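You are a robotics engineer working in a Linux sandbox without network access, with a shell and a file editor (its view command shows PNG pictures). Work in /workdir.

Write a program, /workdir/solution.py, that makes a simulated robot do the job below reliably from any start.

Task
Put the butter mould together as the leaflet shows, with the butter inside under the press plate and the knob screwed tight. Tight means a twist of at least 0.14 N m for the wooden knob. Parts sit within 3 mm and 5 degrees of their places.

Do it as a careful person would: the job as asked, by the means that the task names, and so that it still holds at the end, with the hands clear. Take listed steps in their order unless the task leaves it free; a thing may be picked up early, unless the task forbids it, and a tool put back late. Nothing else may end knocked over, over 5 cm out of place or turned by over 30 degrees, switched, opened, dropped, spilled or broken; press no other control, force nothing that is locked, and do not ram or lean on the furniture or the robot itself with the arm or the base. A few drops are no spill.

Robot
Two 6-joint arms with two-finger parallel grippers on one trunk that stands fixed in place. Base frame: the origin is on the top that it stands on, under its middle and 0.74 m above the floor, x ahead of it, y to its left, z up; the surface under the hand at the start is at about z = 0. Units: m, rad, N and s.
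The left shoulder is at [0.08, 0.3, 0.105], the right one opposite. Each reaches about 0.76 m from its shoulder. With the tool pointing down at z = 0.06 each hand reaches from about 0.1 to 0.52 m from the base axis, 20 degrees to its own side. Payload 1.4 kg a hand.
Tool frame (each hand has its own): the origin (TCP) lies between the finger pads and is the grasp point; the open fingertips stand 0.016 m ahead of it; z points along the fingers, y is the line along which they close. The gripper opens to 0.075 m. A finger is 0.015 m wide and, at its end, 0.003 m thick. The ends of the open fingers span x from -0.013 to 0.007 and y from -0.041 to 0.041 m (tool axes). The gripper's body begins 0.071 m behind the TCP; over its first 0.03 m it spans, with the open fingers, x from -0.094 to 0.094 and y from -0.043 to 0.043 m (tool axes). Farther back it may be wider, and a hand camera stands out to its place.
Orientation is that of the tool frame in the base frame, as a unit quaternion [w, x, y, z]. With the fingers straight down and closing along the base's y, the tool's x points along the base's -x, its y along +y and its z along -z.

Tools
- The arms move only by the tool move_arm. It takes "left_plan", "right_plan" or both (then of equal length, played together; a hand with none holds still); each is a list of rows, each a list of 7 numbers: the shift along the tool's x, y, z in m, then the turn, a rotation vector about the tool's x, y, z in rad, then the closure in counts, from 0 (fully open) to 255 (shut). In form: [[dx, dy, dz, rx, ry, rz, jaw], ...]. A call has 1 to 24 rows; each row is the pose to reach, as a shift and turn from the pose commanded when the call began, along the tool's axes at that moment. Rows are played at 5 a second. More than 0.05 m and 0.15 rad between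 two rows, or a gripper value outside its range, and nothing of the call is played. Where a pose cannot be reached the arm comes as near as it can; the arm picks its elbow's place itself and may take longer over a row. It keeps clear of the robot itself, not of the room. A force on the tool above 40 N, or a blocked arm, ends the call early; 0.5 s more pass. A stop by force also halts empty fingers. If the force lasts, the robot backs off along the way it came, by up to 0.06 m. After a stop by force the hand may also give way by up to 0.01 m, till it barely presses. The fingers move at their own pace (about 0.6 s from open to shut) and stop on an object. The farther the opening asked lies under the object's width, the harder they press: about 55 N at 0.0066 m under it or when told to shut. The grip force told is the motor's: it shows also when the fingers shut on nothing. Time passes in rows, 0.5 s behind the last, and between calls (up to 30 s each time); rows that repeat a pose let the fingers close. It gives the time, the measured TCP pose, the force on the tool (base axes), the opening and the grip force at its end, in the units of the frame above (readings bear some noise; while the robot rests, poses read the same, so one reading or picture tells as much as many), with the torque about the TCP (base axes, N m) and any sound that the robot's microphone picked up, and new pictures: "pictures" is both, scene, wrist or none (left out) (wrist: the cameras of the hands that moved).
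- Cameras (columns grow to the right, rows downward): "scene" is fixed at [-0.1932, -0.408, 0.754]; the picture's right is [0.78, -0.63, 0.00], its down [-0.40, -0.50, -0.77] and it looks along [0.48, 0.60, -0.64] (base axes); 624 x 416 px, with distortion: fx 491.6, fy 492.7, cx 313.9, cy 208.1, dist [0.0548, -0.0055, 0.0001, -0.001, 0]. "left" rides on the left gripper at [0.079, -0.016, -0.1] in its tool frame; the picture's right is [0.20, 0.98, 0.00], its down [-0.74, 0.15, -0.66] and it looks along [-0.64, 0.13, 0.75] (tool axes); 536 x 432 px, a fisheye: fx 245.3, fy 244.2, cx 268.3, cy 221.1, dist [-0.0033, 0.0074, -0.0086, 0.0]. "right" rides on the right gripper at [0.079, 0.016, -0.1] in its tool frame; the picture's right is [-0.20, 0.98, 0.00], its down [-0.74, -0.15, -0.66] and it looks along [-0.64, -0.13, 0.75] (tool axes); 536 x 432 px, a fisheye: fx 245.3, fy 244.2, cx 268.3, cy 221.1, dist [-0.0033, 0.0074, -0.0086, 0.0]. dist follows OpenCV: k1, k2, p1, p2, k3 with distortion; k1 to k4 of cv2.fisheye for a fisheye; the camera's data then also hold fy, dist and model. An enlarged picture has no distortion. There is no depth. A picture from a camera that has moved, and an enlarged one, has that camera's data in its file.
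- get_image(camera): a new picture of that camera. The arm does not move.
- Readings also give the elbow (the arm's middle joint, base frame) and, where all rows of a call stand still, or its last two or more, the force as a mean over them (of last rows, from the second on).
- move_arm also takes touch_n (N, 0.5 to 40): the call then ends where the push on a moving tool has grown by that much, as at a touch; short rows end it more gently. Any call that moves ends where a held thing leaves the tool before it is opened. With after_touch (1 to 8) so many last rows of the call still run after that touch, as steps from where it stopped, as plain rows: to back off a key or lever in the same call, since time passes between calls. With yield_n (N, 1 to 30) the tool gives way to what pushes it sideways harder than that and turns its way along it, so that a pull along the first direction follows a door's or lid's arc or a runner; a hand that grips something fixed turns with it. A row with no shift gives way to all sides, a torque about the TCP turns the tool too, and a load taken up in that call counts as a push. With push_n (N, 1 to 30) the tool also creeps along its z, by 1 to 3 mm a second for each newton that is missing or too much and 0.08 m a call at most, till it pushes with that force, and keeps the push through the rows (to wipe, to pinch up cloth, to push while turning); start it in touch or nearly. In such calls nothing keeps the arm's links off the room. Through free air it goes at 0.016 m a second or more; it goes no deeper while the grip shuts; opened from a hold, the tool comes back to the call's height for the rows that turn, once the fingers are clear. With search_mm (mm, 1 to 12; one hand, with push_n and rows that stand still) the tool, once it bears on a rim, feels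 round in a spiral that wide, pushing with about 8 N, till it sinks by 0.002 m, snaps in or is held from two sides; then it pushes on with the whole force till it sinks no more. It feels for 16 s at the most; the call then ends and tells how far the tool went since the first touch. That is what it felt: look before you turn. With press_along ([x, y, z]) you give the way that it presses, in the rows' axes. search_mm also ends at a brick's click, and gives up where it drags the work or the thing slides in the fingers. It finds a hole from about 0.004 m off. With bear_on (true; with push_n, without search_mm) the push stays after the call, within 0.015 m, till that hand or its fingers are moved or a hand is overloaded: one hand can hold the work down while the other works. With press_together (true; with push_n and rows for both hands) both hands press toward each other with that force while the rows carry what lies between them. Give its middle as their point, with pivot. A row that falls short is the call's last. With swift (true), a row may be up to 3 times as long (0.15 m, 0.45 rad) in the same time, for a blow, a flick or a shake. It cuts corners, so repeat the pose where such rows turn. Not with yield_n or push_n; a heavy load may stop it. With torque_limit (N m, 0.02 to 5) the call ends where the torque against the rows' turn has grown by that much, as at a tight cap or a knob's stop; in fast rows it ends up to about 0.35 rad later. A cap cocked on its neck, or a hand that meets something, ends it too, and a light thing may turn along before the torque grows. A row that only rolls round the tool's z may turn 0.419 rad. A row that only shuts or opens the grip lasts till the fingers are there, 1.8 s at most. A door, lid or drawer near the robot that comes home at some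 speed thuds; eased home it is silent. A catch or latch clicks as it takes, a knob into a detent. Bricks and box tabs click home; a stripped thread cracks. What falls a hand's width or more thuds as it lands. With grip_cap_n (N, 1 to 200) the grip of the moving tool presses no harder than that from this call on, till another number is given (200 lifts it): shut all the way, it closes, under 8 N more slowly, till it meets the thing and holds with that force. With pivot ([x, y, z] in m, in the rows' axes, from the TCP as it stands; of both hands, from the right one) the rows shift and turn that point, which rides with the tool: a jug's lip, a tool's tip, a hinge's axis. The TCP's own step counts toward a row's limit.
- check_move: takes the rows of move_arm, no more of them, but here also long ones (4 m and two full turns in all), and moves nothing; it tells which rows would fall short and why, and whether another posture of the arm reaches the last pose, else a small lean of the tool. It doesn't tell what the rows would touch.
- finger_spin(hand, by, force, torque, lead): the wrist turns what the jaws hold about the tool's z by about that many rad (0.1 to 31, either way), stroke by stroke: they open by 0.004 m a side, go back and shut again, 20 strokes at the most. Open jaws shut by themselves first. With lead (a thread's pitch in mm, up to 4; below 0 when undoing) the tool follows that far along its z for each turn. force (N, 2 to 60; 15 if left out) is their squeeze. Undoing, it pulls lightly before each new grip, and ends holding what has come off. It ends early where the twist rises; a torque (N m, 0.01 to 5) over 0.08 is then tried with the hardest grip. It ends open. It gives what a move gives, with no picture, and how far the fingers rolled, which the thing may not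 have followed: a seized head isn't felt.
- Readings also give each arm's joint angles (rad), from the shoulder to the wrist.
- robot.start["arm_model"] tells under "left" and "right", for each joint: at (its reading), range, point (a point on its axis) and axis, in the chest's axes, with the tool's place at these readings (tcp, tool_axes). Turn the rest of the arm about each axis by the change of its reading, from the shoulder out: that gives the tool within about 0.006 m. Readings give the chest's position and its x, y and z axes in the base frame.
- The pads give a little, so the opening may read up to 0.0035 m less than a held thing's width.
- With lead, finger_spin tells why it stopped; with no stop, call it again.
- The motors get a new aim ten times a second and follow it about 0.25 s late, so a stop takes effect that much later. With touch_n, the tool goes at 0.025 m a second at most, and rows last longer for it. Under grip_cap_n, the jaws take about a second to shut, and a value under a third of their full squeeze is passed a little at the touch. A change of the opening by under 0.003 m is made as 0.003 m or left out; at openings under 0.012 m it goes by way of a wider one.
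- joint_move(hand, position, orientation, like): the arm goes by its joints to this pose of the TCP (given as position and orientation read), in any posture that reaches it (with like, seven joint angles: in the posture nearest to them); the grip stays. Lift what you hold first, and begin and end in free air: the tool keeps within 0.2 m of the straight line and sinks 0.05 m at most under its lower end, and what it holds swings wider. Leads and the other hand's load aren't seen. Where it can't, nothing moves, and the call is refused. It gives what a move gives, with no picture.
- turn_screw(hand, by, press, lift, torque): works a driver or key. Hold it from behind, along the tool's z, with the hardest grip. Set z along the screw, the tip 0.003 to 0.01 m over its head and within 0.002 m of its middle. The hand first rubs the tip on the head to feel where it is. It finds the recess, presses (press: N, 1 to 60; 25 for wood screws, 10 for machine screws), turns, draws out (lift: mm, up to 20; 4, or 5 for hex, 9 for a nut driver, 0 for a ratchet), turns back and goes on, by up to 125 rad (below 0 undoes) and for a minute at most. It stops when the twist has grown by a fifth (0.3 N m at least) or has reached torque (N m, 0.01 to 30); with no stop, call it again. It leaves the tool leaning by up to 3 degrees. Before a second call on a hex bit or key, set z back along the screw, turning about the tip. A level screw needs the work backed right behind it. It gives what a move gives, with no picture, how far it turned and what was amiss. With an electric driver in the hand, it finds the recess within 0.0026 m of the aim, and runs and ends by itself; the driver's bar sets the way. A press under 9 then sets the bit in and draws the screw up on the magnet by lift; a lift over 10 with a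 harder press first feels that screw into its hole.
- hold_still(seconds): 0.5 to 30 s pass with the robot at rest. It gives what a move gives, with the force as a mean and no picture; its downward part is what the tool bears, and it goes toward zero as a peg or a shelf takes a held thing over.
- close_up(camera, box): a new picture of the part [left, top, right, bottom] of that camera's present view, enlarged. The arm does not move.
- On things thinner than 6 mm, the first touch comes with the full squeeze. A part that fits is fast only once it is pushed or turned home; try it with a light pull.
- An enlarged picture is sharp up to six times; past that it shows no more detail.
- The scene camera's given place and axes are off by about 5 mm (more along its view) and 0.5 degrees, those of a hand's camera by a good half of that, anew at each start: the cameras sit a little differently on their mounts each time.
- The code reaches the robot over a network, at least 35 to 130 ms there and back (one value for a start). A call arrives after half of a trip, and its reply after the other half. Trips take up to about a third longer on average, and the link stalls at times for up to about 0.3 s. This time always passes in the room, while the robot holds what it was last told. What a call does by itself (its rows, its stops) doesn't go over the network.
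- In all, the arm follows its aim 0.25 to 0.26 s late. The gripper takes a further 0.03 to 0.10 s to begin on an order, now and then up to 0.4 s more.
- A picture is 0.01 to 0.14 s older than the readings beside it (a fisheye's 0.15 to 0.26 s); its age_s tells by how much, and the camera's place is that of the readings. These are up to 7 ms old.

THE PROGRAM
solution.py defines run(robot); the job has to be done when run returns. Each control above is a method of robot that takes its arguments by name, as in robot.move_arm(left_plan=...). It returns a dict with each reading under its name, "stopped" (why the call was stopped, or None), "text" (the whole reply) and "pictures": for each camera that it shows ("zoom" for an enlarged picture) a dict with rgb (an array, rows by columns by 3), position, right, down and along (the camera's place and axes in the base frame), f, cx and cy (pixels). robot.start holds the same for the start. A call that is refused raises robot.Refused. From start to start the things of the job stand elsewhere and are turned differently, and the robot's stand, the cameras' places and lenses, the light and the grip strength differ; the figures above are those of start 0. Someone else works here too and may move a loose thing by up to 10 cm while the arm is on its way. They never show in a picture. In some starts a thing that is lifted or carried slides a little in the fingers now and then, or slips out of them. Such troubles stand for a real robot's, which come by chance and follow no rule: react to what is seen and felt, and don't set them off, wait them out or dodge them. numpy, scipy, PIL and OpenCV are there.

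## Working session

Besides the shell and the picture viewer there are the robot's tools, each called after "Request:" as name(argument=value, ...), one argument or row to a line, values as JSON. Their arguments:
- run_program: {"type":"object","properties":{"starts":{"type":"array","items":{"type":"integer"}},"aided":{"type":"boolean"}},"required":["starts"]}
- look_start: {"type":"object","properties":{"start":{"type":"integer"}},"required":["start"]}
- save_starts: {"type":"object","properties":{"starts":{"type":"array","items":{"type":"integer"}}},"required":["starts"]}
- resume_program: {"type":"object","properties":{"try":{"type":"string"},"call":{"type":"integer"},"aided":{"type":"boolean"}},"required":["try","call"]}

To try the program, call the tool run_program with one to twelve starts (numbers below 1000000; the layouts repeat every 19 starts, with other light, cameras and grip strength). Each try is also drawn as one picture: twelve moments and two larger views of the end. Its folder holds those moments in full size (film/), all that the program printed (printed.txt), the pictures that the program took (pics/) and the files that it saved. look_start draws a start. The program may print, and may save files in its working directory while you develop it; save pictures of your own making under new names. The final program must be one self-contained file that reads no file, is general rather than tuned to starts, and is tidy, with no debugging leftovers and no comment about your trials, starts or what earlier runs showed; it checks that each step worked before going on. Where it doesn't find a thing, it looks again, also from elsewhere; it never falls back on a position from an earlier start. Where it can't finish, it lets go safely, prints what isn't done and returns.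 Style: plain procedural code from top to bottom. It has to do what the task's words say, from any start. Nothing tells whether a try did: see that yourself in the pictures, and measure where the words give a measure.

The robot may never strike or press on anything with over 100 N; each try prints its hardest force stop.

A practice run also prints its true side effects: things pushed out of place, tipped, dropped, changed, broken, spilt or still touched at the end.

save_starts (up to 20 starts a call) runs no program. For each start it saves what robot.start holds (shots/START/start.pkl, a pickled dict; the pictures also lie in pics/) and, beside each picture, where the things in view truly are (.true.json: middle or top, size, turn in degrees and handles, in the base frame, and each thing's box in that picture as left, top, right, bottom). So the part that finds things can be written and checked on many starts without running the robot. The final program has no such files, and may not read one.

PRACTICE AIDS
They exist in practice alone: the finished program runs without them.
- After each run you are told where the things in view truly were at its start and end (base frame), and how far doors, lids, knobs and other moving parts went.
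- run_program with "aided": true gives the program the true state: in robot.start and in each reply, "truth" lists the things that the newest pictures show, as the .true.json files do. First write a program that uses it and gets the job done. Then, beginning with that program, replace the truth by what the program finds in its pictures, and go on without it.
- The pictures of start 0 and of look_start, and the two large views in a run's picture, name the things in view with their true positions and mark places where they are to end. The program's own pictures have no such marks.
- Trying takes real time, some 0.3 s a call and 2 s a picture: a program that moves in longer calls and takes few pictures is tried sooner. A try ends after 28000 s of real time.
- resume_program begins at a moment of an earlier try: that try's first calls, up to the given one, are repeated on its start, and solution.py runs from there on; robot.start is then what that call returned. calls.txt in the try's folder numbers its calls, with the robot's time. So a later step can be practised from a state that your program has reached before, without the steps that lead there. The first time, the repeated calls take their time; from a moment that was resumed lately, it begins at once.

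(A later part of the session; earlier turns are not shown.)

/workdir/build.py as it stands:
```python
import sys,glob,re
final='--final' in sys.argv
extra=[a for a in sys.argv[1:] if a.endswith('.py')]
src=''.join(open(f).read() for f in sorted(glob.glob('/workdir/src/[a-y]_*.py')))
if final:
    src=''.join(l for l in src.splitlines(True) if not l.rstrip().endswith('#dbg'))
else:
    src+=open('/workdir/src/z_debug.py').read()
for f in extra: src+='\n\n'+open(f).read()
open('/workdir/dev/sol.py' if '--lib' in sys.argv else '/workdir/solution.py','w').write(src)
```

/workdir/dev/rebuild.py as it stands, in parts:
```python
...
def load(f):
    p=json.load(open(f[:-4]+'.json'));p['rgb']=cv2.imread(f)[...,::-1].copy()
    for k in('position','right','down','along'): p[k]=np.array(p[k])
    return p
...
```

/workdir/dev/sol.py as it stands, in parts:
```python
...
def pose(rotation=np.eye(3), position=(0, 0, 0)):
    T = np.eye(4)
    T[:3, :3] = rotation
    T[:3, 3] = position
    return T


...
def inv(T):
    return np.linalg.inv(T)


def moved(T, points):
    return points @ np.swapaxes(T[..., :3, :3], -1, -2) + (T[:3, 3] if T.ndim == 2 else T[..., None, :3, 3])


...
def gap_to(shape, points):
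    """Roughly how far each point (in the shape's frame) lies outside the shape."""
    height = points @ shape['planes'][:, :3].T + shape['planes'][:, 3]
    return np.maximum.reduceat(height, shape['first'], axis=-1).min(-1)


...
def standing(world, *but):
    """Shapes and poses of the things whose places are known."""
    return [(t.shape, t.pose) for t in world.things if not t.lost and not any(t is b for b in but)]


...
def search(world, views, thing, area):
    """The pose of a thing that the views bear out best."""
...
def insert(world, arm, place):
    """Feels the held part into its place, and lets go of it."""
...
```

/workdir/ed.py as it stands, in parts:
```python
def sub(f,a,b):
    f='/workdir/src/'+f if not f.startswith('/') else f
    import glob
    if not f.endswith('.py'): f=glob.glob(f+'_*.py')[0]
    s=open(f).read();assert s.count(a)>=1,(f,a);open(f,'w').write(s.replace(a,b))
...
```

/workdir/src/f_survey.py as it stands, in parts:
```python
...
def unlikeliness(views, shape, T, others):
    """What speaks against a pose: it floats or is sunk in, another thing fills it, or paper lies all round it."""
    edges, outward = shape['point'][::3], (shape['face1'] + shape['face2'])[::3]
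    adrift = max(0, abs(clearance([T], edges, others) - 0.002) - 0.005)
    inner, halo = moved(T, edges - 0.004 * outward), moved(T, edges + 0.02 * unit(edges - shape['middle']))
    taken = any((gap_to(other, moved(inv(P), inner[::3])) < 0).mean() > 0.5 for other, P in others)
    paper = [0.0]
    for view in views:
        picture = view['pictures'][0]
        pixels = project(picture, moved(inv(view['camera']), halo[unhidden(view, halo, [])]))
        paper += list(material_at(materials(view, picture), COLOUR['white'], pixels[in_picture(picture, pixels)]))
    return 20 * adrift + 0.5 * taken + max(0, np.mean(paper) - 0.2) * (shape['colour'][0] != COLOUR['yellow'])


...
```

```bash
cd /workdir; cat src/d_plan.py; cat dev/t_seek4.py dev/x_resume.py; cat dev/resume.txt
```

```text
# ---------------------------------------------------------------- the parts and their places

# Where the parts belong, in the base's frame and in the leaflet's order.
PLACES = {
    'side': [flat(0, -0.035, 0.012, 0), flat(0, 0.035, 0.012, np.pi)],
    'end': [flat(x, 0, 0.022, np.pi / 2) for x in (-0.066, 0.066)],
    'clamp': [flat(x, 0, 0.052, np.pi / 2) for x in (-0.0854, 0.0854)],
    'butter': [shift(z=0.022)],
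    'plate': [shift(z=0.072)],
    'knob': [shift(z=0.092)],
}

# How a part is held to be put in (mm): the width between the fingers, the height of their
# tips over its foot, and how far they rise to be well clear of it.
GRIPS = {'side': (14, 42, 40), 'end': (12, 35, 37), 'clamp': (14, 27, 25), 'butter': (50, 31, 32),
         'plate': (54, 8, 37), 'knob': (32, 10, 40)}

# The blocks by which a part that has fallen over can be taken.
BLOCKS = {
    'side': [(-75, 75, -7, 7, 0, 70)],
    'end': [(-32.5, 32.5, -6, 6, 0, 60)],
    'clamp': [(-42, 42, -7, 7, 25, 40), (-55, -43, -7, 7, 0, 40), (43, 55, -7, 7, 0, 40)],
    'butter': [(-57, 57, -25, 25, 0, 50)],
    'plate': [(-59, 59, -27, 27, 0, 20)],
    'knob': [(-16, 16, -16, 16, 14, 38), (-13, 13, -13, 13, 0, 10)],
}

# A tight part goes in tilted, with the lower edge that the camera sees first.  It sways while it
# sinks, till that edge finds the gap, slides up to the gap's end and is then laid level.  Each line:
# the rows to get there, that edge's offset along the part and its height over its place (mm), the
# tilt (degrees), how far this edge and the far one sway across, and how far the part sways along (mm).
ENTRIES = {
    'side': ((0, -4, 15, 4, 0, 0, 0), (24, -4, 5, 4, 2.5, 2.5, 0), (6, -3, -1, 4, 2.5, 2.5, 0), (6, 5, -1, 4, 1, 1, 0),
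             (18, 5, -3, 0, 1, 2.5, 0), (6, 2, -6, -1, 1, 2, 0), (3, 0, -5, 0, 0, 0, 0)),
    'end': ((0, -2, 65, 8, 0, 0, 0), (24, -2, 56, 8, 2, 2, 0), (6, 2.5, 55, 8, 1, 1, 0), (24, 2.5, 54, 0, 1, 2.5, 0),
            (6, 1.5, 47, 0, 1, 2.5, 0)),
    'clamp': ((0, 4, 36, 7, 0, 0, 0), (5, 4, 16, 7, 0, 0, 0), (5, -2, 16, 7, 0, 0, 0), (6, -2, 15, 0, 0, 0, 0),
              (3, 0, 9, 0, 0, 0, 0), (18, 0, 3, 0, 2, 2, 0), (12, 0, 1, 0, 3.5, 3.5, 0), (6, 0, -4, 0, 2, 3.5, 0),
              (3, 0, -4, 0, 0, 0, 0)),
    'butter': ((0, 0, 66, 0, 0, 0, 0), (12, 0, 52, 0, 1, 1, 0)),
    'plate': ((0, -3, 15, 4, 0, 0, 0), (24, -3, 5, 4, 2.5, 2.5, 0), (6, 4, 4, 4, 1, 1, 0), (24, 3.5, 1, 0, 1, 3, 0),
              (3, 0, 0, 0, 0, 0, 0)),
    'knob': ((0, 0, 16, 0, 0, 0, 0), (12, 0, 9.5, 0, 1, 1, 1), (12, 0, 7, 0, 2.5, 2.5, 2.5), (3, 0, 4, 0, 0, 0, 0)),
}

# In mm over its place: a part meets its guides at the first height, and has found its way in once it lies lower
# than the second.  It is then lowered to the third and let go, and has to be seen lower than the fourth.
HEIGHTS = {'side': (10, 4, -5, 3.5), 'end': (60, 55.5, -5, 3.5), 'clamp': (27, 3.2, -4, 3.2),
           'butter': (60, 58, 34, 10), 'plate': (10, 6, 0, 5.5), 'knob': (12, 10.2, 4, 15)}


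def turns_of(world, kind):
    """The poses, in the base's frame, in which a part fills one of the places that are left."""
    angles = np.arange(0, 2 * np.pi, {'side': 2, 'knob': 0.125}.get(kind, 1) * np.pi)
    return (np.array(world.places[kind])[:, None] @ turn(2, angles)).reshape(-1, 4, 4)


def righted(thing, T):
    """Of the poses in which a thing looks the same as at T, the most upright one."""
    if thing.kind == 'knob':
        return T @ turn(2, np.arctan2(T[2, 1], T[2, 0]))
    corners = thing.shape['corners']
    same = [S for S in about(thing.shape['middle'], QUARTER_TURNS)
            if np.linalg.norm(moved(S, corners)[:, None] - corners, axis=-1).min(1).max() < MM]
    return max(T @ same, key=lambda T: T[2, 2])


def levelled(thing, T, floor):
    """The pose T set flat on a floor of this height."""
    tilt = np.cross(T[:3, :3] @ T[2, :3].round(), (0, 0, 1))
    T = about(moved(T, thing.shape['middle']), from_step(np.r_[0, 0, 0, tilt])) @ T
    return shift(z=floor - moved(T, thing.shape['corners'])[:, 2].min()) @ T


def look_alikes(thing, T):
    """The pose T, and others in which the thing has nearly the same outline."""
    turns = {'side': [turn(axis, np.pi) for axis in range(3)], 'end': [turn(1, np.pi / 2)], 'knob': [turn(0, np.pi)]}
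    return [T] + [T @ about(thing.shape['middle'], S) for S in turns.get(thing.kind, [])]


def entry(part, hand):
    """The part's poses, row by row, on its way into its place (which is the origin)."""
    keys = np.array(ENTRIES[part.kind], float)
    rows = np.arange(keys[:, 0].sum() + 1)
    along, height, tilt = (np.interp(rows, np.cumsum(keys[:, 0]), values) for values in keys.T[1:4])
    sways = np.repeat(keys[:, 4:], np.maximum(keys[:, 0], 1).astype(int), 0).T * MM
    first, far, lengthwise = sways * np.sin((rows + [[0], [0], [1.5]]) * np.pi / 3)
    near = np.sign(hand[0, 0] + 1e-9)
    edge = near * part.shape['corners'][:, 0].max()
    return (flat(edge + near * along * MM + lengthwise, first, height * MM, (first - far) / (2 * edge))
            @ turn(1, near * tilt * DEG) @ shift(-edge))


def leaning(part, angles):
    """Turns of a part that tip it sideways in the mouth of its guides."""
    return about((0, 0, HEIGHTS[part.kind][0] * MM), turn(0, np.asarray(angles)))


def within_reach(world, arm, place, poses):
    """Poses of the held part against its place, each leaning by as little as the arm's reach allows."""
    angles = np.linspace(-0.2, 0.2, 81)
    leant = leaning(arm.holds, angles)[:, None] @ poses
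    room = slack(arm, world.mould.pose @ place @ leant @ inv(arm.grip))
    return leant[np.argmin(abs(angles)[:, None] + 100 * np.maximum(0, 0.025 - room), 0), range(leant.shape[1])]


# ---------------------------------------------------------------- ways through free air

CARRY = 0.105  # hand and load travel this high, over everything on the table
FOOT = joined_boxes([(-45, 45, -45, 45, 0, 150)], 'black')
WRIST = [box_corners((-94, -8, -36, 36, -230, -71)), box_corners((-10, 96, -30, 30, -140, -88))]


def skin(pieces, spacing):
    """Points all over the surfaces of some convex pieces."""
    shares = np.array([(a, b, 24 - a - b) for a in range(25) for b in range(25 - a)]) / 24
    points = np.vstack([(shares @ piece[ConvexHull(piece).simplices]).reshape(-1, 3) for piece in pieces])
    return np.vstack([points[np.unique((points / spacing).round(), axis=0, return_index=True)[1]], *pieces])


FINGER = skin(hand_shape(0)['pieces'][:1], 0.006)
PALM = skin(hand_shape(0)['pieces'][2:] + WRIST, 0.016)


def hand_points(opening):
    finger = FINGER + (0, opening / 2, 0)
    return np.vstack([finger, finger * (1, -1, 1), PALM])


def whole_hand(opening):
    return with_planes({'pieces': hand_shape(opening)['pieces'] + WRIST})


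def standing(world, *but):
    """Shapes and poses of the things whose places are known."""
    return [(t.shape, t.pose) for t in world.things if not t.lost and not any(t is b for b in but)]


def obstacles(world, *but):
    """Shapes and poses of what stands on the table, the robot's own feet included."""
    feet = [(0, 0), *(arm.points[0, :2] for arm in world.arms)]
    return standing(world, *but) + [(FOOT, shift(x, y)) for x, y in feet]


def clearance(poses, points, things, table=0.0):
    """The least gap, up to 0.03, that points riding at these poses leave to the things and the table."""
    points = moved(np.array(poses), points).reshape(-1, 3)
    gap = points[:, 2].min() - table
    for shape, T in things:
        corners = moved(T, shape['corners'])
        near = points[((points > corners.min(0) - 0.03) & (points < corners.max(0) + 0.03)).all(1)]
        if len(near):
            gap = min(gap, gap_to(shape, moved(inv(T), near)).min())
    return min(gap, 0.03)


def straight(A, B, count):
    """Poses from A on to B's position."""
    return flat(*(np.linspace(0, 1, count) * (B - A)[:3, 3:]), 0) @ A


def lifted(arm, T, rise, points=None):
    """The pose T raised, or raised till the points are that high; the tool leans and draws back where it must."""
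    out = T[:3, 3] - arm.points[0]
    heading = turn(2, np.arctan2(out[1], out[0]))
    lean, back = (a.ravel() for a in np.meshgrid(np.arange(-0.6, 0.8, 0.04), np.arange(0, 0.16, 0.01)))
    poses = about(T[:3, 3], heading @ turn(1, -lean) @ heading.T) @ T
    if points is not None:
        rise = np.maximum(0, rise - (poses[:, 2, :3] @ points.T + poses[:, 2, 3:]).min(1))
        back = back - max(0, 0.2 - np.hypot(*out[:2]))
    poses[:, :3, 3] -= back[:, None] * heading[:3, 0]
    poses[:, 2, 3] += rise
    room = slack(arm, poses)
    return poses[np.argmin(abs(lean) + 6 * back + 100 * np.maximum(0, 0.04 - room))]


def between(arm, A, B, step):
    """Poses after A up to B, with the joints turning evenly by at most step."""
    a, b = backward(arm, A), backward(arm, B)
    if np.isnan(b - a).any():
        raise Trouble('the way is out of reach')
    return forward(arm, np.linspace(a, b, int(np.abs(b - a).max() / step) + 2)[1:])


def route(arm, A, B, points, height=CARRY):
    """Poses from A to B by way of the carrying height."""
    first, last = (lifted(arm, T, height, points) for T in (A, B))
    stops = [A, first, *(lifted(arm, T, height, points) for T in between(arm, first, last, 0.5)[:-1]), last, B]
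    return np.vstack([between(arm, a, b, 0.07) for a, b in zip(stops, stops[1:])])


def station(arm, bearing, radius, height, roll=0.0, lean=0.0):
    """A hand pose round the arm's foot; a positive bearing is toward the arm's own side."""
    return (flat(*arm.points[0, :2], 0, arm.side * bearing) @ shift(radius, 0, height)
            @ turn(1, -lean) @ turn(2, arm.side * roll) @ DOWN)


REST = (0.9, 0.2, 0.155)


# ---------------------------------------------------------------- choosing arm and grasp
# A grasp holds the hand's pose in the part's frame, its pose before it goes in, and the width that it closes on.
# Its skew turns it against a part that leans awkwardly; the closing fingers then straighten that part.

TIP = 0.016


def pitched(tips, width, clear, pitches):
    """Grasps with the fingertips at a pose whose z points away from the part."""
    poses = tips @ flat(0, 0, 0.007 * abs(np.sin(pitches)), 0) @ turn(1, pitches) @ DOWN @ shift(z=-TIP)
    return [SimpleNamespace(pose=T, hover=shift(*clear * tips[:3, 2]) @ T, width=width, skew=np.eye(4)) for T in poses]


def usual_grasps(part):
    """The ways to hold a part for putting it in."""
    width, height, clear = np.array(GRIPS[part.kind]) * MM
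    return [grasp for spin in np.arange(0, 2 * np.pi, np.pi / 8 if part.kind == 'knob' else np.pi)
            for grasp in pitched(flat(0, 0, height, spin), width, clear, np.arange(-0.7, 0.71, 0.1))]


def all_grasps(part, bite=2.0):
    """The ways to hold a part from any of its sides; the fingers go no deeper than bite times its thickness."""
    grasps = []
    for block, R in itertools.product(BLOCKS[part.kind], QUARTER_TURNS):
        spans = np.reshape(block, (3, 2)) * MM
        length, width, height = abs(np.ptp(spans, axis=1) @ R[:3, :3])
        depth = min(0.022, height - 0.0025, bite * min(width, height))
        for along in {0, min(0, 0.015 - length / 2) * 0.8, max(0, length / 2 - 0.015) * 0.8} if width < OPEN else ():
            tips = shift(*spans.mean(1)) @ R @ shift(along, 0, height / 2 - depth)
            grasps += pitched(tips, width, depth + 0.02, np.arange(-0.9, 0.91, 0.15))
    return [grasp for grasp in grasps if gap_to(part.shape, moved(grasp.pose, hand_points(grasp.width))).min() > -MM]


def effort(world, parts, grasps, most_lean=1.0):
    """How awkward it is for each arm, with each grasp, at each of a part's poses; infinite where it can't."""
    parts = np.reshape(parts, (-1, 4, 4))
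    poses, hovers = (np.array(each)[:, None] for each in zip(*((g.pose, g.hover) for g in grasps)))
    lean = np.arccos(np.clip(-poses[:, 0, :3, 2] @ parts[:, 2, :3].T, -1, 1))
    costs = np.full((2, *lean.shape), np.inf)
    g, k = np.nonzero(lean < most_lean)
    for arm, cost in zip(world.arms, costs):
        hands = parts[k] @ poses[g, 0]
        room = np.minimum(slack(arm, hands), slack(arm, parts[k] @ hovers[g, 0]))
        awkward = lean[g, k] + 0.03 / np.maximum(room, 0.03) + (60 * crowding(arm, hands)) ** 2
        cost[g, k] = np.where(room > 0.03, awkward, np.inf)
    return costs


def cheapest(costs, fine):
    """The index of the least finite cost that passes a test, or None."""
    for index in zip(*np.unravel_index(np.argsort(costs, axis=None)[:400], costs.shape)):
        if np.isfinite(costs[index]) and fine(*index):
            return index
    return None


def sweep(T, grasp):
    """The hand's poses on its way to a part at T."""
    return T @ straight(grasp.hover, grasp.pose, 5)


def picks(world, part, grasps, skews):
    """The grasps that can take the part where it lies, with their skews and openings, and their costs for each arm."""
    grasps = [SimpleNamespace(**vars(g) | {'skew': g.pose @ turn(0, angle) @ inv(g.pose)})
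              for g in grasps for angle in skews]
    skewed = [SimpleNamespace(pose=g.skew @ g.pose, hover=g.skew @ g.hover) for g in grasps]
    costs = effort(world, part.pose, skewed)[..., 0]
    things = obstacles(world, part) + [(part.shape, part.pose)]
    brush = 0.5 * MM * min(world.troubles, 6)  # where nothing else helps, the fingers may brush past things
    for g in np.nonzero(np.isfinite(costs).any(0))[0]:
        grasp = grasps[g]
        for room in (0.02, 0.008):
            grasp.opening = min(OPEN, grasp.width + room)
            gap = clearance(sweep(part.pose @ grasp.skew, grasp), hand_points(grasp.opening), things, -0.003) + brush
            if gap > 0.001:
                break
        costs[:, g] += 0.001 / gap + 0.008 / room + RANDOM.uniform(0, 0.3 * world.troubles) if gap > 0.001 else np.inf
    usable = np.isfinite(costs).any(0)
    return list(itertools.compress(grasps, usable)), costs[:, usable]


def puts(world, part, grasps):
    """What it costs each arm to put the part in with each grasp at each of its places; it leans only if it must."""
    places = world.mould.pose @ turns_of(world, part.kind)
    ways = [entry(part, grasp.pose)[[-1, 0]] @ grasp.pose for grasp in grasps + usual_grasps(part)[:30]]
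    for lean in (0, 0.07, 0.14):
        leant = [[SimpleNamespace(pose=low @ last, hover=high @ shift(z=0.005) @ first) for last, first in ways]
                 for low, high in leaning(part, np.outer((lean, -lean), (0.6, 1)))]
        costs = np.minimum(*(effort(world, places, each) for each in leant))
        if np.isfinite(costs).any():
            return 2 * costs[:, :len(grasps)]
    raise Trouble(f'neither hand reaches the place of the {part.kind}')


def free_spots(world, part, lying=np.eye(4)):
    """Poses on the bare table for a part that lies in a certain way, and what it costs to go on from each."""
    hull = ConvexHull(world.extent).equations
    x, y, yaw = RANDOM.uniform((0.14, -0.45, 0), (0.48, 0.55, 2 * np.pi), (4000, 3)).T
    spots = flat(x, y, 0, yaw)[(np.c_[x, y] @ hull[:, :2].T + hull[:, 2]).max(1) < 0] @ lying
    taken = np.ones((400, 800), np.uint8)
    for shape, T in obstacles(world, part):
        outline = moved(T, shape['corners'])[:, 1::-1] * 500 + (400, 0)
        cv2.fillConvexPoly(taken, cv2.convexHull(outline.astype(np.int32)), 0)
    gaps = cv2.distanceTransform(taken, cv2.DIST_L2, 3) / 500
    cells = (moved(spots, part.shape['point'][::8])[..., :2] * 500 + (0, 400)).astype(int)
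    gap = gaps[cells[..., 0], cells[..., 1]].min(1)
    roomy = np.nonzero(gap > 0.012)[0][:500]
    spots, grasps = spots[roomy], usual_grasps(part)[:45]
    onward = (effort(world, spots, grasps) + puts(world, part, grasps).min(2, keepdims=True)).min((0, 1))
    return spots, np.minimum(onward, 10 + 10 * abs(spots[:, 1, 3])) + 0.02 / gap[roomy]


def has_room(world, part, T, grasp, opening):
    """Whether the hand can leave a part at T."""
    return clearance(sweep(T, grasp), hand_points(min(OPEN, opening)), obstacles(world, part), -0.002) > 0


def plan_meeting(world, part, grasps, to_pick):
    """The arm and grasp to take a fallen part with, the other hand's grasp, and the pose in the air where they meet."""
    seconds = [g for g in all_grasps(part) if g.pose[2, 2] < -0.72 and (g.hover - g.pose)[2, 3] > 0.01]
    meetings = np.tile(np.eye(4), (1500, 1, 1))
    meetings[:, :3, :3] = Rotation.random(1500, RANDOM).as_matrix()
    meetings[:, :3, 3] = RANDOM.uniform((0.24, -0.04, 0.18), (0.38, 0.04, 0.25), (1500, 3))
    meetings = meetings @ shift(*-part.shape['middle'])
    giving, taking = (effort(world, meetings, each, 1.35) ** 2 for each in (grasps, seconds))
    where, costs = np.zeros((2, len(grasps), len(seconds)), int), np.zeros((2, len(grasps), len(seconds)))
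    for a, g in np.ndindex(2, len(grasps)):
        both = giving[a, g] + taking[1 - a]
        where[a, g], costs[a, g] = both.argmin(1), both.min(1) + 2 * to_pick[a, g]

    def apart(a, g, s):
        T = meetings[where[a, g, s]]
        seconds[s].opening = min(OPEN, seconds[s].width + 0.02)
        pairs = [(world.arms[a], grasps[g], seconds[s]), (world.arms[1 - a], seconds[s], grasps[g])]
        if any(clearance(sweep(T, own), hand_points(own.opening), [(whole_hand(other.opening), T @ other.pose)]) < 0.008
               for _, own, other in pairs):
            return False
        return all(clearance(route(arm, T @ own.hover, station(arm, *REST), PALM), hand_points(own.opening),
                             [(whole_hand(other.opening), T @ other.pose), (part.shape, T)]) > 0.008
                   for arm, own, other in pairs)

    index = cheapest(costs, apart)
    if index is None:
        return None
    a, g, s = index
    return SimpleNamespace(arm=world.arms[a], grasp=grasps[g], place=None, second=seconds[s],
                           meeting=meetings[where[index]])


def plan_move(world, part, skews, bite):
    """How to bring a part straight to one of its places, or else upright to a spot from where that can be done."""
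    places = turns_of(world, part.kind)
    grasps, to_pick = picks(world, part, usual_grasps(part), skews)
    if grasps:
        goals = world.mould.pose @ shift(z=max(HEIGHTS[part.kind][2], 0) * MM + 0.004) @ places
        index = cheapest(to_pick[..., None] + puts(world, part, grasps),
                         lambda _, g, k: has_room(world, part, goals[k], grasps[g], grasps[g].width + 0.004))
        if index:
            a, g, k = index
            return SimpleNamespace(arm=world.arms[a], grasp=grasps[g], place=places[k], second=None)
    if not grasps or part.pose[2, 2] < 0.9:
        grasps, to_pick = picks(world, part, all_grasps(part, bite), skews)
    if not grasps:
        return None
    spots, onward = free_spots(world, part)
    costs = to_pick[..., None] + effort(world, spots, grasps) + onward
    costs[:, [clearance([grasp.pose], hand_points(grasp.opening), []) < 0.002 for grasp in grasps]] = np.inf
    index = cheapest(costs, lambda _, g, k: has_room(world, part, spots[k], grasps[g], grasps[g].opening))
    if index:
        return SimpleNamespace(arm=world.arms[index[0]], grasp=grasps[index[1]], place=None, second=None)
    return plan_meeting(world, part, grasps, to_pick)


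def plan_for(world, part):
    """A plan with a straight and deep grasp, or else a lesser one; a part that stands in a slot is not twisted."""
    for skew, bite in itertools.product([0] if part.on else [0, 0.2, 0.4], [2.0, 0.65]):
        if plan := plan_move(world, part, {skew, -skew}, bite):
            return plan
    part.blocked = True
    world.things.sort(key=lambda thing: thing is part)  # its twin may be in the way, and goes first
    raise Trouble(f'neither hand can get at the {part.kind}')
import sys;sys.path.insert(0,'/workdir/dev')
import sol,glob,io,contextlib
from sol import *
class U(pickle.Unpickler):
    def find_class(s,m,n): return getattr(sol,n) if m in('<run_path>','__main__') else super().find_class(m,n)
sol.true_near=sol.keep_seek=lambda *a:None
for n in sys.argv[2:][int(sys.argv[1])::2]:
    world,views,thing,area,T0,alltr=U(open('../runs/%s_seek.pkl'%n,'rb')).load()
    L=[t for tr in alltr for t in tr if thing.kind in t['name'] and 'holder' not in t['name'] and 'dish' not in t['name']][-8:]
    t0=time.time()
    if area[1]-area[0]>.3 and 'k004' in n or n[-4:] in('k022','k025','k037','k001'):
        pass
    out=io.StringIO()
    with contextlib.redirect_stdout(out): r=search(world,views,thing,area)
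    def err(T): return min([np.linalg.norm(moved(T,thing.shape['middle'])-t['centre'])*1e3 for t in L]+[999])
    print(n,thing.kind,len(views),'old %.0f new %.0f'%(err(T0),err(r.pose)),'score %.2f m %.2f'%(r.score,r.match),'tilt %.0f'%np.degrees(np.arccos(r.pose[2,2])),'%.0fs'%(time.time()-t0),out.getvalue().split('\n')[0].replace("'",""),flush=True)
@logged
def run(robot):
    KEEP[0]=True;LIMIT[0]=6
    world,=restore(robot,open('/workdir/dev/resume.txt').read().split()[0])
    for arm in world.arms:
        arm.force=robot.start[arm.hand+'_finger_force']
        if arm.holds and not hasattr(arm.grasp,'skew'): arm.grasp.skew=np.eye(4)
    n=int(open('/workdir/dev/resume.txt').read().split()[1]);left=lambda:sum(map(len,world.places.values()));goal=left()-n
    world.troubles=0
    while left()>max(goal,0) and world.troubles<6:
        went_well(next_step,world,next(k for k in PLACES if world.places[k]))
    stand_down(world)
    print('left',left(),'troubles',world.troubles,file=sys.__stdout__)
091_start111/at124 2
```

```bash
cd /workdir; python3 build.py --lib; cat > dev/t_taken.py <<'E'
import sys;sys.path.insert(0,'/workdir/dev')
import sol,glob,io,contextlib
from sol import *
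class U(pickle.Unpickler):
    def find_class(s,m,n): return getattr(sol,n) if m in('<run_path>','__main__') else super().find_class(m,n)
sol.true_near=sol.keep_seek=lambda *a:None
for n in sys.argv[1:]:
    world,views,thing,area,T0,alltr=U(open('../runs/%s_seek.pkl'%n,'rb')).load()
    L=[t for tr in alltr for t in tr if thing.kind in t['name'] and 'holder' not in t['name'] and 'dish' not in t['name']][-8:]
    with contextlib.redirect_stdout(io.StringIO()): r=search(world,views,thing,area)
    others=standing(world,thing);shape=thing.shape
    edges, outward = shape['point'][::3], (shape['face1'] + shape['face2'])[::3]
    print(n,[ (t['name'],np.round(t['centre'],3)) for t in L[-2:]])
    for f in sorted(sol.ALL+[r],key=lambda f:-f.score)[:9]:
        inner=moved(f.pose,edges-0.004*outward)
        fr=[max((gap_to(o,moved(inv(P),inner[::3]))<g).mean() for o,P in others) for g in (0,.002,.004)]
        print('   %.2f %.2f'%(f.score,f.match),moved(f.pose,shape['middle']).round(3),'tilt %.0f'%np.degrees(np.arccos(f.pose[2,2])),np.round(fr,2))
E
cd dev; ls ../runs/094_start15/*seek* ../runs/091_start111/*seek* ../runs/09[23]*/*seek* 2>/dev/null; (timeout 500 python3 t_taken.py 091_start111/k001 > /tmp/a.txt &  timeout 500 python3 t_taken.py 094_start15/k004 > /tmp/b.txt; wait); cat /tmp/a.txt /tmp/b.txt
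```

```text
../runs/091_start111/k001_seek.pkl
../runs/091_start111/k002_seek.pkl
../runs/091_start111/k003_seek.pkl
../runs/091_start111/k004_seek.pkl
../runs/091_start111/k005_seek.pkl
../runs/091_start111/k006_seek.pkl
../runs/091_start111/v001_seek_side.jpg
../runs/091_start111/v002_seek_side.jpg
../runs/091_start111/v003_seek_side.jpg
../runs/091_start111/v004_seek_side.jpg
../runs/091_start111/v005_seek_side.jpg
../runs/091_start111/v006_seek_side.jpg
../runs/093_start111/k013_seek.pkl
../runs/093_start111/k014_seek.pkl
../runs/093_start111/k015_seek.pkl
../runs/093_start111/k016_seek.pkl
../runs/093_start111/k017_seek.pkl
../runs/093_start111/k018_seek.pkl
../runs/093_start111/k019_seek.pkl
../runs/093_start111/k020_seek.pkl
../runs/093_start111/k021_seek.pkl
../runs/093_start111/k022_seek.pkl
../runs/093_start111/v013_seek_side.jpg
../runs/093_start111/v014_seek_side.jpg
../runs/093_start111/v015_seek_side.jpg
../runs/093_start111/v016_seek_side.jpg
../runs/093_start111/v017_seek_side.jpg
../runs/093_start111/v018_seek_side.jpg
../runs/093_start111/v019_seek_side.jpg
../runs/093_start111/v020_seek_side.jpg
../runs/093_start111/v021_seek_side.jpg
../runs/093_start111/v022_seek_side.jpg
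../runs/094_start15/k004_seek.pkl
../runs/094_start15/k005_seek.pkl
../runs/094_start15/k006_seek.pkl
../runs/094_start15/k007_seek.pkl
../runs/094_start15/k013_seek.pkl
../runs/094_start15/k014_seek.pkl
../runs/094_start15/k015_seek.pkl
../runs/094_start15/k016_seek.pkl
../runs/094_start15/k021_seek.pkl
../runs/094_start15/k022_seek.pkl
../runs/094_start15/k027_seek.pkl
../runs/094_start15/k028_seek.pkl
../runs/094_start15/k029_seek.pkl
../runs/094_start15/k030_seek.pkl
../runs/094_start15/k031_seek.pkl
../runs/094_start15/k032_seek.pkl
../runs/094_start15/k033_seek.pkl
../runs/094_start15/k034_seek.pkl
../runs/094_start15/v004_seek_side.jpg
../runs/094_start15/v005_seek_side.jpg
../runs/094_start15/v006_seek_side.jpg
../runs/094_start15/v007_seek_side.jpg
../runs/094_start15/v013_seek_side.jpg
../runs/094_start15/v014_seek_side.jpg
../runs/094_start15/v015_seek_side.jpg
../runs/094_start15/v016_seek_side.jpg
../runs/094_start15/v021_seek_side.jpg
../runs/094_start15/v022_seek_side.jpg
../runs/094_start15/v027_seek_side.jpg
../runs/094_start15/v028_seek_side.jpg
../runs/094_start15/v029_seek_side.jpg
../runs/094_start15/v030_seek_side.jpg
../runs/094_start15/v031_seek_side.jpg
../runs/094_start15/v032_seek_side.jpg
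../runs/094_start15/v033_seek_side.jpg
../runs/094_start15/v034_seek_side.jpg
091_start111/k001 [('mould side', array([0.2, 0.2, 0. ])), ('mould side', array([0.2, 0.2, 0. ]))]
   0.61 0.64 [0.2 0.2 0. ] tilt 4 [0.5 0.7 0.8]
   0.45 0.52 [0.2 0.2 0. ] tilt 176 [0.4 0.7 0.8]
   0.33 0.54 [0.2 0.2 0. ] tilt 82 [0.3 0.3 0.4]
   0.29 0.47 [0.2 0.1 0. ] tilt 176 [0.3 0.5 0.6]
   0.28 0.51 [0.2 0.2 0. ] tilt 5 [0.5 0.6 0.8]
   0.28 0.49 [0.2 0.2 0.1] tilt 17 [0.3 0.5 0.6]
   0.27 0.42 [0.2 0.2 0.1] tilt 170 [0.  0.1 0.2]
   0.25 0.51 [0.2 0.2 0. ] tilt 82 [0.2 0.3 0.3]
   0.24 0.47 [0.2 0.2 0. ] tilt 176 [0.5 0.5 0.6]
094_start15/k004 [('mould side', array([0.3, 0.5, 0. ])), ('mould side', array([0.3, 0.6, 0. ]))]
   0.47 0.51 [0.3 0.5 0. ] tilt 5 [0.3 0.7 0.8]
   0.46 0.51 [0.3 0.5 0. ] tilt 5 [0.3 0.7 0.8]
   0.40 0.51 [0.3 0.5 0.1] tilt 2 [0.2 0.5 0.5]
   0.37 0.50 [0.3 0.5 0.1] tilt 178 [0.2 0.5 0.5]
   0.35 0.45 [0.3 0.6 0. ] tilt 176 [0.2 0.4 0.7]
   0.28 0.43 [0.3 0.5 0.1] tilt 1 [0.1 0.3 0.3]
   0.28 0.56 [0.3 0.6 0. ] tilt 94 [0.2 0.5 0.7]
   0.26 0.40 [0.3 0.6 0. ] tilt 68 [0.1 0.2 0.3]
   0.26 0.42 [0.3 0.6 0.1] tilt 4 [0.2 0.3 0.5]
```

```bash
cd /workdir; ls runs/094_start15 | head -80; grep -n "" runs/094_start15/calls.txt | sed -n 40,75p; cut -c1-200 runs/094_start15/full.txt | head -60; cat src/z_debug.py
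```

```text
calls.txt
film
film.png
full.txt
k004_seek.pkl
k005_seek.pkl
k006_seek.pkl
k007_seek.pkl
k013_seek.pkl
k014_seek.pkl
k015_seek.pkl
k016_seek.pkl
k021_seek.pkl
k022_seek.pkl
k027_seek.pkl
k028_seek.pkl
k029_seek.pkl
k030_seek.pkl
k031_seek.pkl
k032_seek.pkl
k033_seek.pkl
k034_seek.pkl
pics
printed.txt
side2.pkl
solution.py
trouble109.pkl
trouble126.pkl
trouble204.pkl
trouble237.pkl
trouble343.pkl
trouble360.pkl
trouble363.pkl
trouble45.pkl
v001_refit_side .jpg
v002_refit_side.jpg
v003_refit_side.jpg
v004_seek_side.jpg
v005_seek_side.jpg
v006_seek_side.jpg
v007_seek_side.jpg
v008_refit_side.jpg
v009_refit_side.jpg
v010_refit_side.jpg
v011_refit_side.jpg
v012_refit_side.jpg
v013_seek_side.jpg
v014_seek_side.jpg
v015_seek_side.jpg
v016_seek_side.jpg
v017_refit_side.jpg
v018_refit_side.jpg
v019_refit_side.jpg
v020_refit_side.jpg
v021_seek_side.jpg
v022_seek_side.jpg
v023_refit_side.jpg
v024_refit_side.jpg
v025_refit_side.jpg
v026_refit_side.jpg
v027_seek_side.jpg
v028_seek_side.jpg
v029_seek_side.jpg
v030_seek_side.jpg
v031_seek_side.jpg
v032_seek_side.jpg
v033_seek_side.jpg
v034_seek_side.jpg
v035_refit_side .jpg
v036_refit_side.jpg
40:40 100.1 s get_image
41:41 100.2 s close_up
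42:42 101.7 s move_arm
43:43 102.9 s move_arm
44:44 104.7 s move_arm
45:45 106.4 s move_arm
46:46 112.8 s move_arm
47:47 115.3 s move_arm
48:48 115.4 s get_image
49:49 119.8 s move_arm
50:50 120.0 s get_image
51:51 124.5 s move_arm
52:52 124.6 s get_image
53:53 160.0 s move_arm
54:54 163.0 s move_arm
55:55 163.1 s get_image
56:56 163.3 s close_up
57:57 168.0 s move_arm
58:58 168.1 s get_image
59:59 168.2 s close_up
60:60 172.8 s move_arm
61:61 172.9 s get_image
62:62 173.0 s close_up
63:63 207.5 s move_arm
64:64 207.6 s get_image
65:65 212.1 s move_arm
66:66 212.2 s get_image
67:67 214.3 s move_arm
68:68 214.4 s get_image
69:69 216.7 s move_arm
70:70 216.8 s get_image
71:71 219.1 s move_arm
72:72 219.2 s get_image
73:73 221.5 s move_arm
74:74 221.6 s get_image
75:75 224.8 s move_arm
CHECKPOINT side2 35
pick side left pitch 0.0 width 0.014 
  refit side holder 0.49 0.38 289 [ 0.4  0.6  1.2  0.2 -0.6  0. ]
  refit side 0.63 0.37 344 [ 0.  -0.2  0.4 -0.  -0.  -0. ]
  alike ['132', '102']
  grooves 0.62 0.26
  refit side 0.59 0.25 256 [-0.4 -0.8 -1.2 -0.   0.6 -0. ]
  short [-0.4 -2.7 -4.1  0.5  0.1  0.2]  then [-0.5 -1.6 -1.5  0.1 -0.1 -0.2] skew 0.0
  width 0.0134 59.2
CHAOS drop ('side', 2) 3 [380.6 516.1 117.4]
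Trouble: dropped on purpose.
CHECKPOINT trouble45 45
  search ['-0.11', '-0.22', '-0.39', '-0.37', '-0.36', '-0.09', '0.01', '-0.09', '-0.30', '0.31', '-0.40', '0.07', '0.11']
SEEK side 3 0.41 (0.50) [364.  562.2  46.5] [ 0.  -0.8  0.6] ('err', array([-0.2,  2. , 24.9]), 'tilt', 67, 'vs 54')
  search ['-0.42', '-0.72', '-0.32', '-0.43', '-0.37', '0.09', '-0.27', '-0.35', '-0.32', '-0.26', '0.09', '-0.52', '-0.20']
SEEK side 3 0.25 (0.38) [368.4 483.8  53.7] [ 0.  -0.9  0.5] ('err', array([  2.4, -77.4,  29.2]), 'tilt', 67, 'vs 60')
  search ['0.18', '-0.34', '0.23', '0.24', '-0.52', '-0.10', '-0.19', '-0.20', '-0.37', '-0.39', '0.22', '-0.37', '-0.06']
SEEK side 16 0.29 (0.34) [566.  113.  108.3] [-0.4 -0.4 -0.8] ('err', array([ 210.7, -444. ,   37.1]), 'tilt', 67, 'vs 147')
  search ['-0.67', '0.21', '0.19', '0.48', '0.20', '0.23', '0.20', '0.28', '0.18', '0.21', '-0.36', '-0.32', '0.17']
SEEK side 3 0.51 (0.64) [625.5 183.4  58.8] [-0.6  0.8  0. ] ('err', array([ 289.3, -408.5,   17.5]), 'tilt', 67, 'vs 89')
pick side left pitch 1.0 width 0.014 handover
NUDGED side ['0.05', '0.04', '0.05', '0.24', '0.06']
  refit side 0.28 0.22 236 [-0.5  0.1  1.2 -0.6  0.6 -2.9]
  alike ['15', '30', '21', '16']
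  grooves 0.00 0.48
Trouble: the side lies another way round.
CHECKPOINT trouble109 109
pick side left pitch 0.9 width 0.014 handover
NUDGED side ['0.18', '0.04', '0.11', '0.28', '0.04']
  refit side 0.55 0.25 179 [ 0.5 -0.7  0.4 -0.3  0.1  0.1]
  refit side 0.56 0.03 392 [ 5.2  0.1 -1.6  0.   1.8  1.4]
  refit side 0.57 0.04 388 [ 3.5 -0.1 -0.4 -0.1  2.1  1.3]
  refit side 0.39 0.03 194 [-2.3  0.4 -0.6 -0.1  1.7  1.6]
  short [ 1.7 -1.8  3.5 -1.7 -1.4 -0.5]  then [-0.1  2.5  1.8 -0.3  0.2  0.1] skew 0.0
  width 0.0 42.7
Trouble: the side is not where it was.
CHECKPOINT trouble126 126
  search ['0.23', '0.20', '-0.33', '0.21', '-0.68', '0.23', '0.24', '-0.44', '0.23', '-0.58', '-0.40', '-0.38', '0.35']
SEEK side 3 0.32 (0.52) [626.5 118.6  59.5] [0.6 0.8 0.1] ('err', array([ 287.1, -403.6,   19.5]), 'tilt', 67, 'vs 87')
  search ['0.29', '0.27', '0.21', '0.18', '0.14', '0.17', '-0.43', '-0.43', '0.29', '0.29', '-0.67', '-0.41', '0.35']
SEEK side 3 0.32 (0.42) [576.8  95.1  94.1] [ 0.6  0.8 -0. ] ('err', array([ 241.7, -426.9,   51.3]), 'tilt', 67, 'vs 91')
  search ['-0.58', '0.27', '-0.63', '-0.47', '0.17', '-0.32', '-0.31', '-0.41', '-0.41', '-0.63', '0.20', '-0.35', '0.30']
SEEK side 16 0.28 (0.35) [618.1 103.9  56. ] [-0.5 -0.9 -0. ] ('err', array([ 285.9, -418.3,   13.4]), 'tilt', 67, 'vs 91')
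  search ['-0.71', '-0.41', '-0.45', '0.25', '0.25', '-0.51', '-0.41', '0.18', '0.16', '0.16', '-0.34', '-0.30', '0.31']
SEEK side 3 0.37 (0.51) [626.  175.8  59.4] [-0.5  0.8  0.3] ('err', array([ 276.5, -411.9,   27.7]), 'tilt', 67, 'vs 73')
pick side left pitch 1.0 width 0.014 relay
NUDGED side ['0.02', '0.02', '0.10', '0.20', '0.07']
  refit side 0.61 0.19 354 [-0.8 -0.7  1.8 -0.   0.3 -0.2]
  alike ['59', '10', '59', '13']
  grooves 0.74 0.00
  refit side 0.35 0.08 307 [-0.1 -0.1  3.4  3.5  1.2 -2.3]
  refit side 0.36 0.07 307 [ 1.8  0.2  3.6 -0.7  0.8 -1.5]
  refit side 0.35 0.15 293 [-0.7 -0.4  0.4 -0.3  2.  -0.2]
  short [-2.7 -2.6 -0.3  0.8  1.9  0.3]  then [-0.5 -1.5  1.3  0.   0.1  0.1] skew 0.0
  width 0.0 45.5
Trouble: the side is not where it was.
CHECKPOINT trouble204 204
  search ['-0.35', '-0.56', '0.20', '0.24', '0.28', '0.22', '0.26', '-0.47', '0.26', '0.25', '-0.37', '-0.29', '0.28']
SEEK side 3 0.30 (0.40) [536.7 145.2 116.3] [ 0.6  0.8 -0.2] ('err', array([ 208.2, -378.3,   67.5]), 'tilt', 67, 'vs 101')
  search ['0.24', '0.17', '-0.57', '-0.53', '0.23', '0.23', '0.30', '0.22', '0.28', '0.44', '-0.30', '-0.36', '0.31']


def overlay(view, items, k=0, scale=1.0):
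    pic=view['pictures'][k];im=cv2.resize(pic['rgb'],None,fx=scale,fy=scale,interpolation=cv2.INTER_CUBIC)
    for n,(shape,T) in enumerate(items):
        eye=moved(inv(T),view['camera'][:3,3])-shape['point'];f1=(eye*shape['face1']).sum(1)>0;f2=(eye*shape['face2']).sum(1)>0
        ok=np.where(shape['smooth'],f1!=f2,f1|f2);ok[1::2]&=shape['smooth'][1::2]
        X=moved(T,shape['point']+1e-4*(shape['face1']+shape['face2']))[ok];X=moved(T,shape['point'])[ok][unhidden(view,X,items)]
        X=moved(inv(view['camera']),X);X=X[X[:,2]>.01]
        for u,v in (project(pic,X)+.5)*scale-.5:
            if abs(u)<5000 and abs(v)<5000: cv2.circle(im,(int(u*16),int(v*16)),9,[(0,255,0),(0,255,255),(255,0,255)][n%3],-1,cv2.LINE_AA,4)
    return im


np.set_printoptions(suppress=True,linewidth=200,precision=1)
SHOT=[0]
def snap(view,items,name):
    SHOT[0]+=1
    ims=[cv2.copyMakeBorder(overlay(view,items,k),0,536-p['rgb'].shape[0],0,0,0) for k,p in enumerate(view['pictures'])]
    cv2.imwrite('v%03d_%s.jpg'%(SHOT[0],name),np.hstack(ims)[...,::-1],[1,92])
def mmdeg(T): return to_step(T)/spread(1,1)
import pickle,sys,time,copy
KEEP=[False]
def bare(view):
    return dict(view,pictures=[{k:v for k,v in p.items() if k not in('tints','light','materials')} for p in view['pictures']])
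def keep(name,view,*rest):
    if KEEP[0]: pickle.dump((bare(view),*rest),open('k%03d_%s.pkl'%(SHOT[0]+1,name),'wb'))
class Counted:
    def __init__(s,robot,n=0): s.r=robot;s.n=n;s.truth={};s.alltruth=[];s.last=robot.start
    def __getattr__(s,k):
        f=getattr(s.r,k)
        if not callable(f) or isinstance(f,type): return f
        def g(*a,**kw):
            s.n+=1;r=f(*a,**kw);s.last=r
            if r.get('truth'): s.truth=r['truth'];s.alltruth=(s.alltruth+[r['truth']])[-16:]
            if r.get('stopped') or 'heard' in r['text'].lower() or 'sound' in r['text'].lower(): print('   [call %d %s: %s | %s]'%(s.n,k,r.get('stopped'),[l for l in r['text'].splitlines() if 'heard' in l.lower() or 'sound' in l.lower()]))
            return r
        return g
def checkpoint(world,name,*more,quiet=False):
    r=world.robot;world.robot=None
    for a in world.arms: a.lens={k:v for k,v in a.lens.items() if k not in('tints','light','materials')}
    pickle.dump((r.n,world,*more),open(name+'.pkl','wb'));world.robot=r
    print('CHECKPOINT',name,r.n,file=sys.stdout if quiet else sys.__stdout__)
def restore(robot,path):
    n,world,*more=pickle.load(open('/workdir/runs/'+path+'.pkl','rb'));world.robot=Counted(robot,n)
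    for a in world.arms: a.barred=getattr(a,'barred',np.empty((0,6)));a.halted=getattr(a,'halted',False)
    for t in world.things: t.blocked=getattr(t,'blocked',False)
    return (world,*more)
def true_height(world,part,place):
    P=world.mould.pose@place;z=place[2,3]
    return [('true %.0f'%((t['foot_top_z'][0]-z)*1e3),t.get('tilt')) for t in world.robot.truth if part.kind in t['name'] and 'holder' not in t['name'] and 'dish' not in t['name'] and np.linalg.norm(t['centre'][:2]-P[:2,3])<.025]
def logged(f):
    def run(robot):
        out=sys.stdout;sys.stdout=open('full.txt','w',buffering=1)
        try: f(robot)
        finally: sys.stdout.close();sys.stdout=out
    return run
LIMIT=[4]
def true_near(world,thing,T):
    c=moved(T,thing.shape['middle']);k={'base':'mould base'}.get(thing.kind,thing.kind)
    L=[t for t in world.robot.truth if k in t['name'] and 'holder' not in t['name'] and 'dish' not in t['name']]
    if not L: return None
    t=min(L,key=lambda t:np.linalg.norm(t['centre']-c));return 'err',(c-t['centre'])*1e3,'tilt',t.get('tilt'),'vs %.0f'%np.degrees(np.arccos(np.clip(T[2,2],-1,1)))
def keep_seek(world,views,thing,area,T):
    SHOT[0]+=1
    ims=[overlay(v,[(thing.shape,T)]) for v in views[:4]];ims+=[cv2.resize(overlay(views[1],[(thing.shape,T)],-1),(536,432))]*(len(ims)<4)
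    cv2.imwrite('v%03d_seek_%s.jpg'%(SHOT[0],thing.kind),np.vstack([np.hstack(ims[:2]),np.hstack(ims[2:])])[...,::-1],[1,92])
    r=world.robot;world.robot=None
    pickle.dump((world,[bare(v) for v in views],thing,area,T,getattr(r,'alltruth',None)),open('k%03d_seek.pkl'%SHOT[0],'wb'));world.robot=r
def begin(robot):
    world=make_world(robot);survey(world);take_stock(world);return world
ALL=[]
```

```bash
cd /workdir; PYTHONPATH=. python3 - <<'E'
from ed import *
sub('f',"inner[::3])) < 0).mean() > 0.5 for other","inner[::3])) < 0.002).mean() > 0.45 for other")
E
grep -n "taken = any" src/f_survey.py; python3 build.py --lib; cd dev; L="091_start111/k001 094_start15/k004 091_start111/k002 094_start15/k005"; (timeout 550 python3 t_seek4.py 0 $L > /tmp/a.txt &  timeout 550 python3 t_seek4.py 1 $L > /tmp/b.txt; wait); cat /tmp/a.txt /tmp/b.txt
```

```text
252:    taken = any((gap_to(other, moved(inv(P), inner[::3])) < 0.002).mean() > 0.45 for other, P in others)
091_start111/k001 side 3 old 44 new 2 score 0.66 m 0.72 tilt 64 51s   search [0.20, 0.09, -0.05, 0.27, -0.22, 0.06, 0.15, 0.33, -0.04, 0.04, 0.15, 0.13, 0.18, 0.12, 0.14, 0.12, 0.16]
091_start111/k002 side 3 old 42 new 2 score 0.68 m 0.74 tilt 63 64s   search [0.20, -0.23, 0.18, 0.05, 0.15, 0.21, 0.13, 0.11, -0.50, 0.68, 0.11, 0.17, 0.15, 0.15, 0.17, -0.25, 0.24]
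094_start15/k004 side 3 old 25 new 5 score 0.38 m 0.49 tilt 178 46s   search [-0.13, 0.14, -0.10, 0.19, 0.19, 0.25, 0.26, 0.35, -0.41, -0.22, 0.11, 0.15, 0.03, -0.04, -0.06, 0.09, -0.35]
094_start15/k005 side 3 old 83 new 2 score 0.60 m 0.69 tilt 67 64s   search [0.12, -0.00, 0.10, 0.17, 0.11, 0.20, 0.59, 0.12, 0.06, 0.08, 0.10, -0.03, 0.02, 0.08, 0.06, 0.27, 0.29]
```

```bash
cd /workdir; cat dev/x_early.py; echo "094_start15/trouble45 2" > dev/resume.txt; python3 build.py dev/x_resume.py; python3 build.py --final >/dev/null; cp solution.py final_v3.py; python3 dev/lint.py solution.py; awk 'length>120' solution.py; wc solution.py; python3 build.py dev/x_resume.py
```

```text
real_insert=insert
import os
SEED=int(os.path.basename(os.getcwd()).split('start')[1])+1000*int(os.path.basename(os.getcwd())[:3])
CH=np.random.default_rng(SEED);DONE=set()
KINDS=eval(open('/workdir/dev/chaos.txt').read())
def insert(world,arm,place):
    part=arm.holds;key=(part.kind,len(world.places[part.kind]))
    if key not in DONE and CH.random()<KINDS.get(key,0):
        DONE.add(key)
        way=entry(part,arm.grasp.pose);over=within_reach(world,arm,place,shift(z=0.005)@way[0])[0]
        aims=paced(arm,readings_at(arm,way_to(arm,world.mould.pose@place@over@inv(arm.grip))),0.035)
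        k=int(CH.integers(*KINDS['rows']));aims=aims[:min(k+2,len(aims)-2)];plan=plan_of(arm,aims)
        for row in plan[arm.hand+'_plan'][-2:]: row[6]=round(255*(1-min(OPEN,arm.width+.008)/OPEN))
        reply=world.robot.move_arm(**plan);arm.aim=read_pose(reply,arm.hand)
        arm.holds,arm.opening,part.lost=None,OPEN,True
        note(world,reply);part.pose=hand_pose(arm)@arm.grip
        print('CHAOS drop',key,k,part.pose[:3,3]*1e3)
        raise Trouble('dropped on purpose')
    DONE.add(key)
    real_insert(world,arm,place)
@logged
def run(robot):
    KEEP[0]=False;LIMIT[0]=7
    world=begin(Counted(robot))
    for kind in list(PLACES)[KINDS['kinds']:]: del PLACES[kind]
    went_well(assemble,world);stand_down(world)
    print('left',{k:len(world.places[k]) for k in PLACES if world.places[k]},file=sys.__stdout__)
dups ['x']
unused ['run']
long []
 1972 12621 96643 solution.py
```

Request:
resume_program(
  try="094_start15",
  call=45,
  aided=true,
)

```text
start 15: the program ran to its end; ended at 519 s after 157 calls; force stops 0; side effects: none; picture: runs/095_start15/film.png
truly, at the start (base frame, m): mould base middle [0.255, 0.279, 0.011], turned -18.0 degrees; mould side middle [0.302, 0.549, 0.045], turned 97.0 degrees; mould end middle [0.471, 0.397, 0.04], turned -55.0 degrees; mould clamp middle [0.347, 0.122, 0.02], turned 70.0 degrees; mould side middle [0.362, 0.557, 0.045], turned 97.0 degrees; mould end middle [0.505, 0.348, 0.04], turned -55.0 degrees; mould clamp middle [0.335, 0.047, 0.02], turned -112.0 degrees; butter block middle [0.474, 0.012, 0.029], turned -93.0 degrees; press plate middle [0.436, -0.186, 0.016], turned 77.0 degrees; wooden knob middle [0.241, -0.126, 0.019], turned 15.0 degrees; end holder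 middle [0.488, 0.372, 0.012], turned -55.0 degrees; leaflet middle [0.674, 0.249, 0.133], turned -89.0 degrees; side holder middle [0.332, 0.553, 0.012], turned -83.0 degrees; butter dish middle [0.474, 0.012, 0.005], turned -93.0 degrees
truly, at the end (base frame, m): mould base middle [0.255, 0.279, 0.011], turned -18.0 degrees; mould side middle [0.244, 0.245, 0.047], turned -17.0 degrees; mould end middle [0.471, 0.397, 0.04], turned -55.0 degrees; mould clamp middle [0.347, 0.122, 0.02], turned 70.0 degrees; mould side middle [0.265, 0.312, 0.047], turned 163.0 degrees; mould end middle [0.505, 0.348, 0.04], turned -55.0 degrees; mould clamp middle [0.335, 0.047, 0.02], turned -112.0 degrees; butter block middle [0.474, 0.012, 0.029], turned -93.0 degrees; press plate middle [0.436, -0.186, 0.016], turned 77.0 degrees; wooden knob middle [0.241, -0.126, 0.019], turned 15.0 degrees; side holder middle [0.329, 0.553, 0.012], turned -84.0 degrees; end holder middle [0.488, 0.372, 0.012], turned -55.0 degrees
left 7 troubles 1
```

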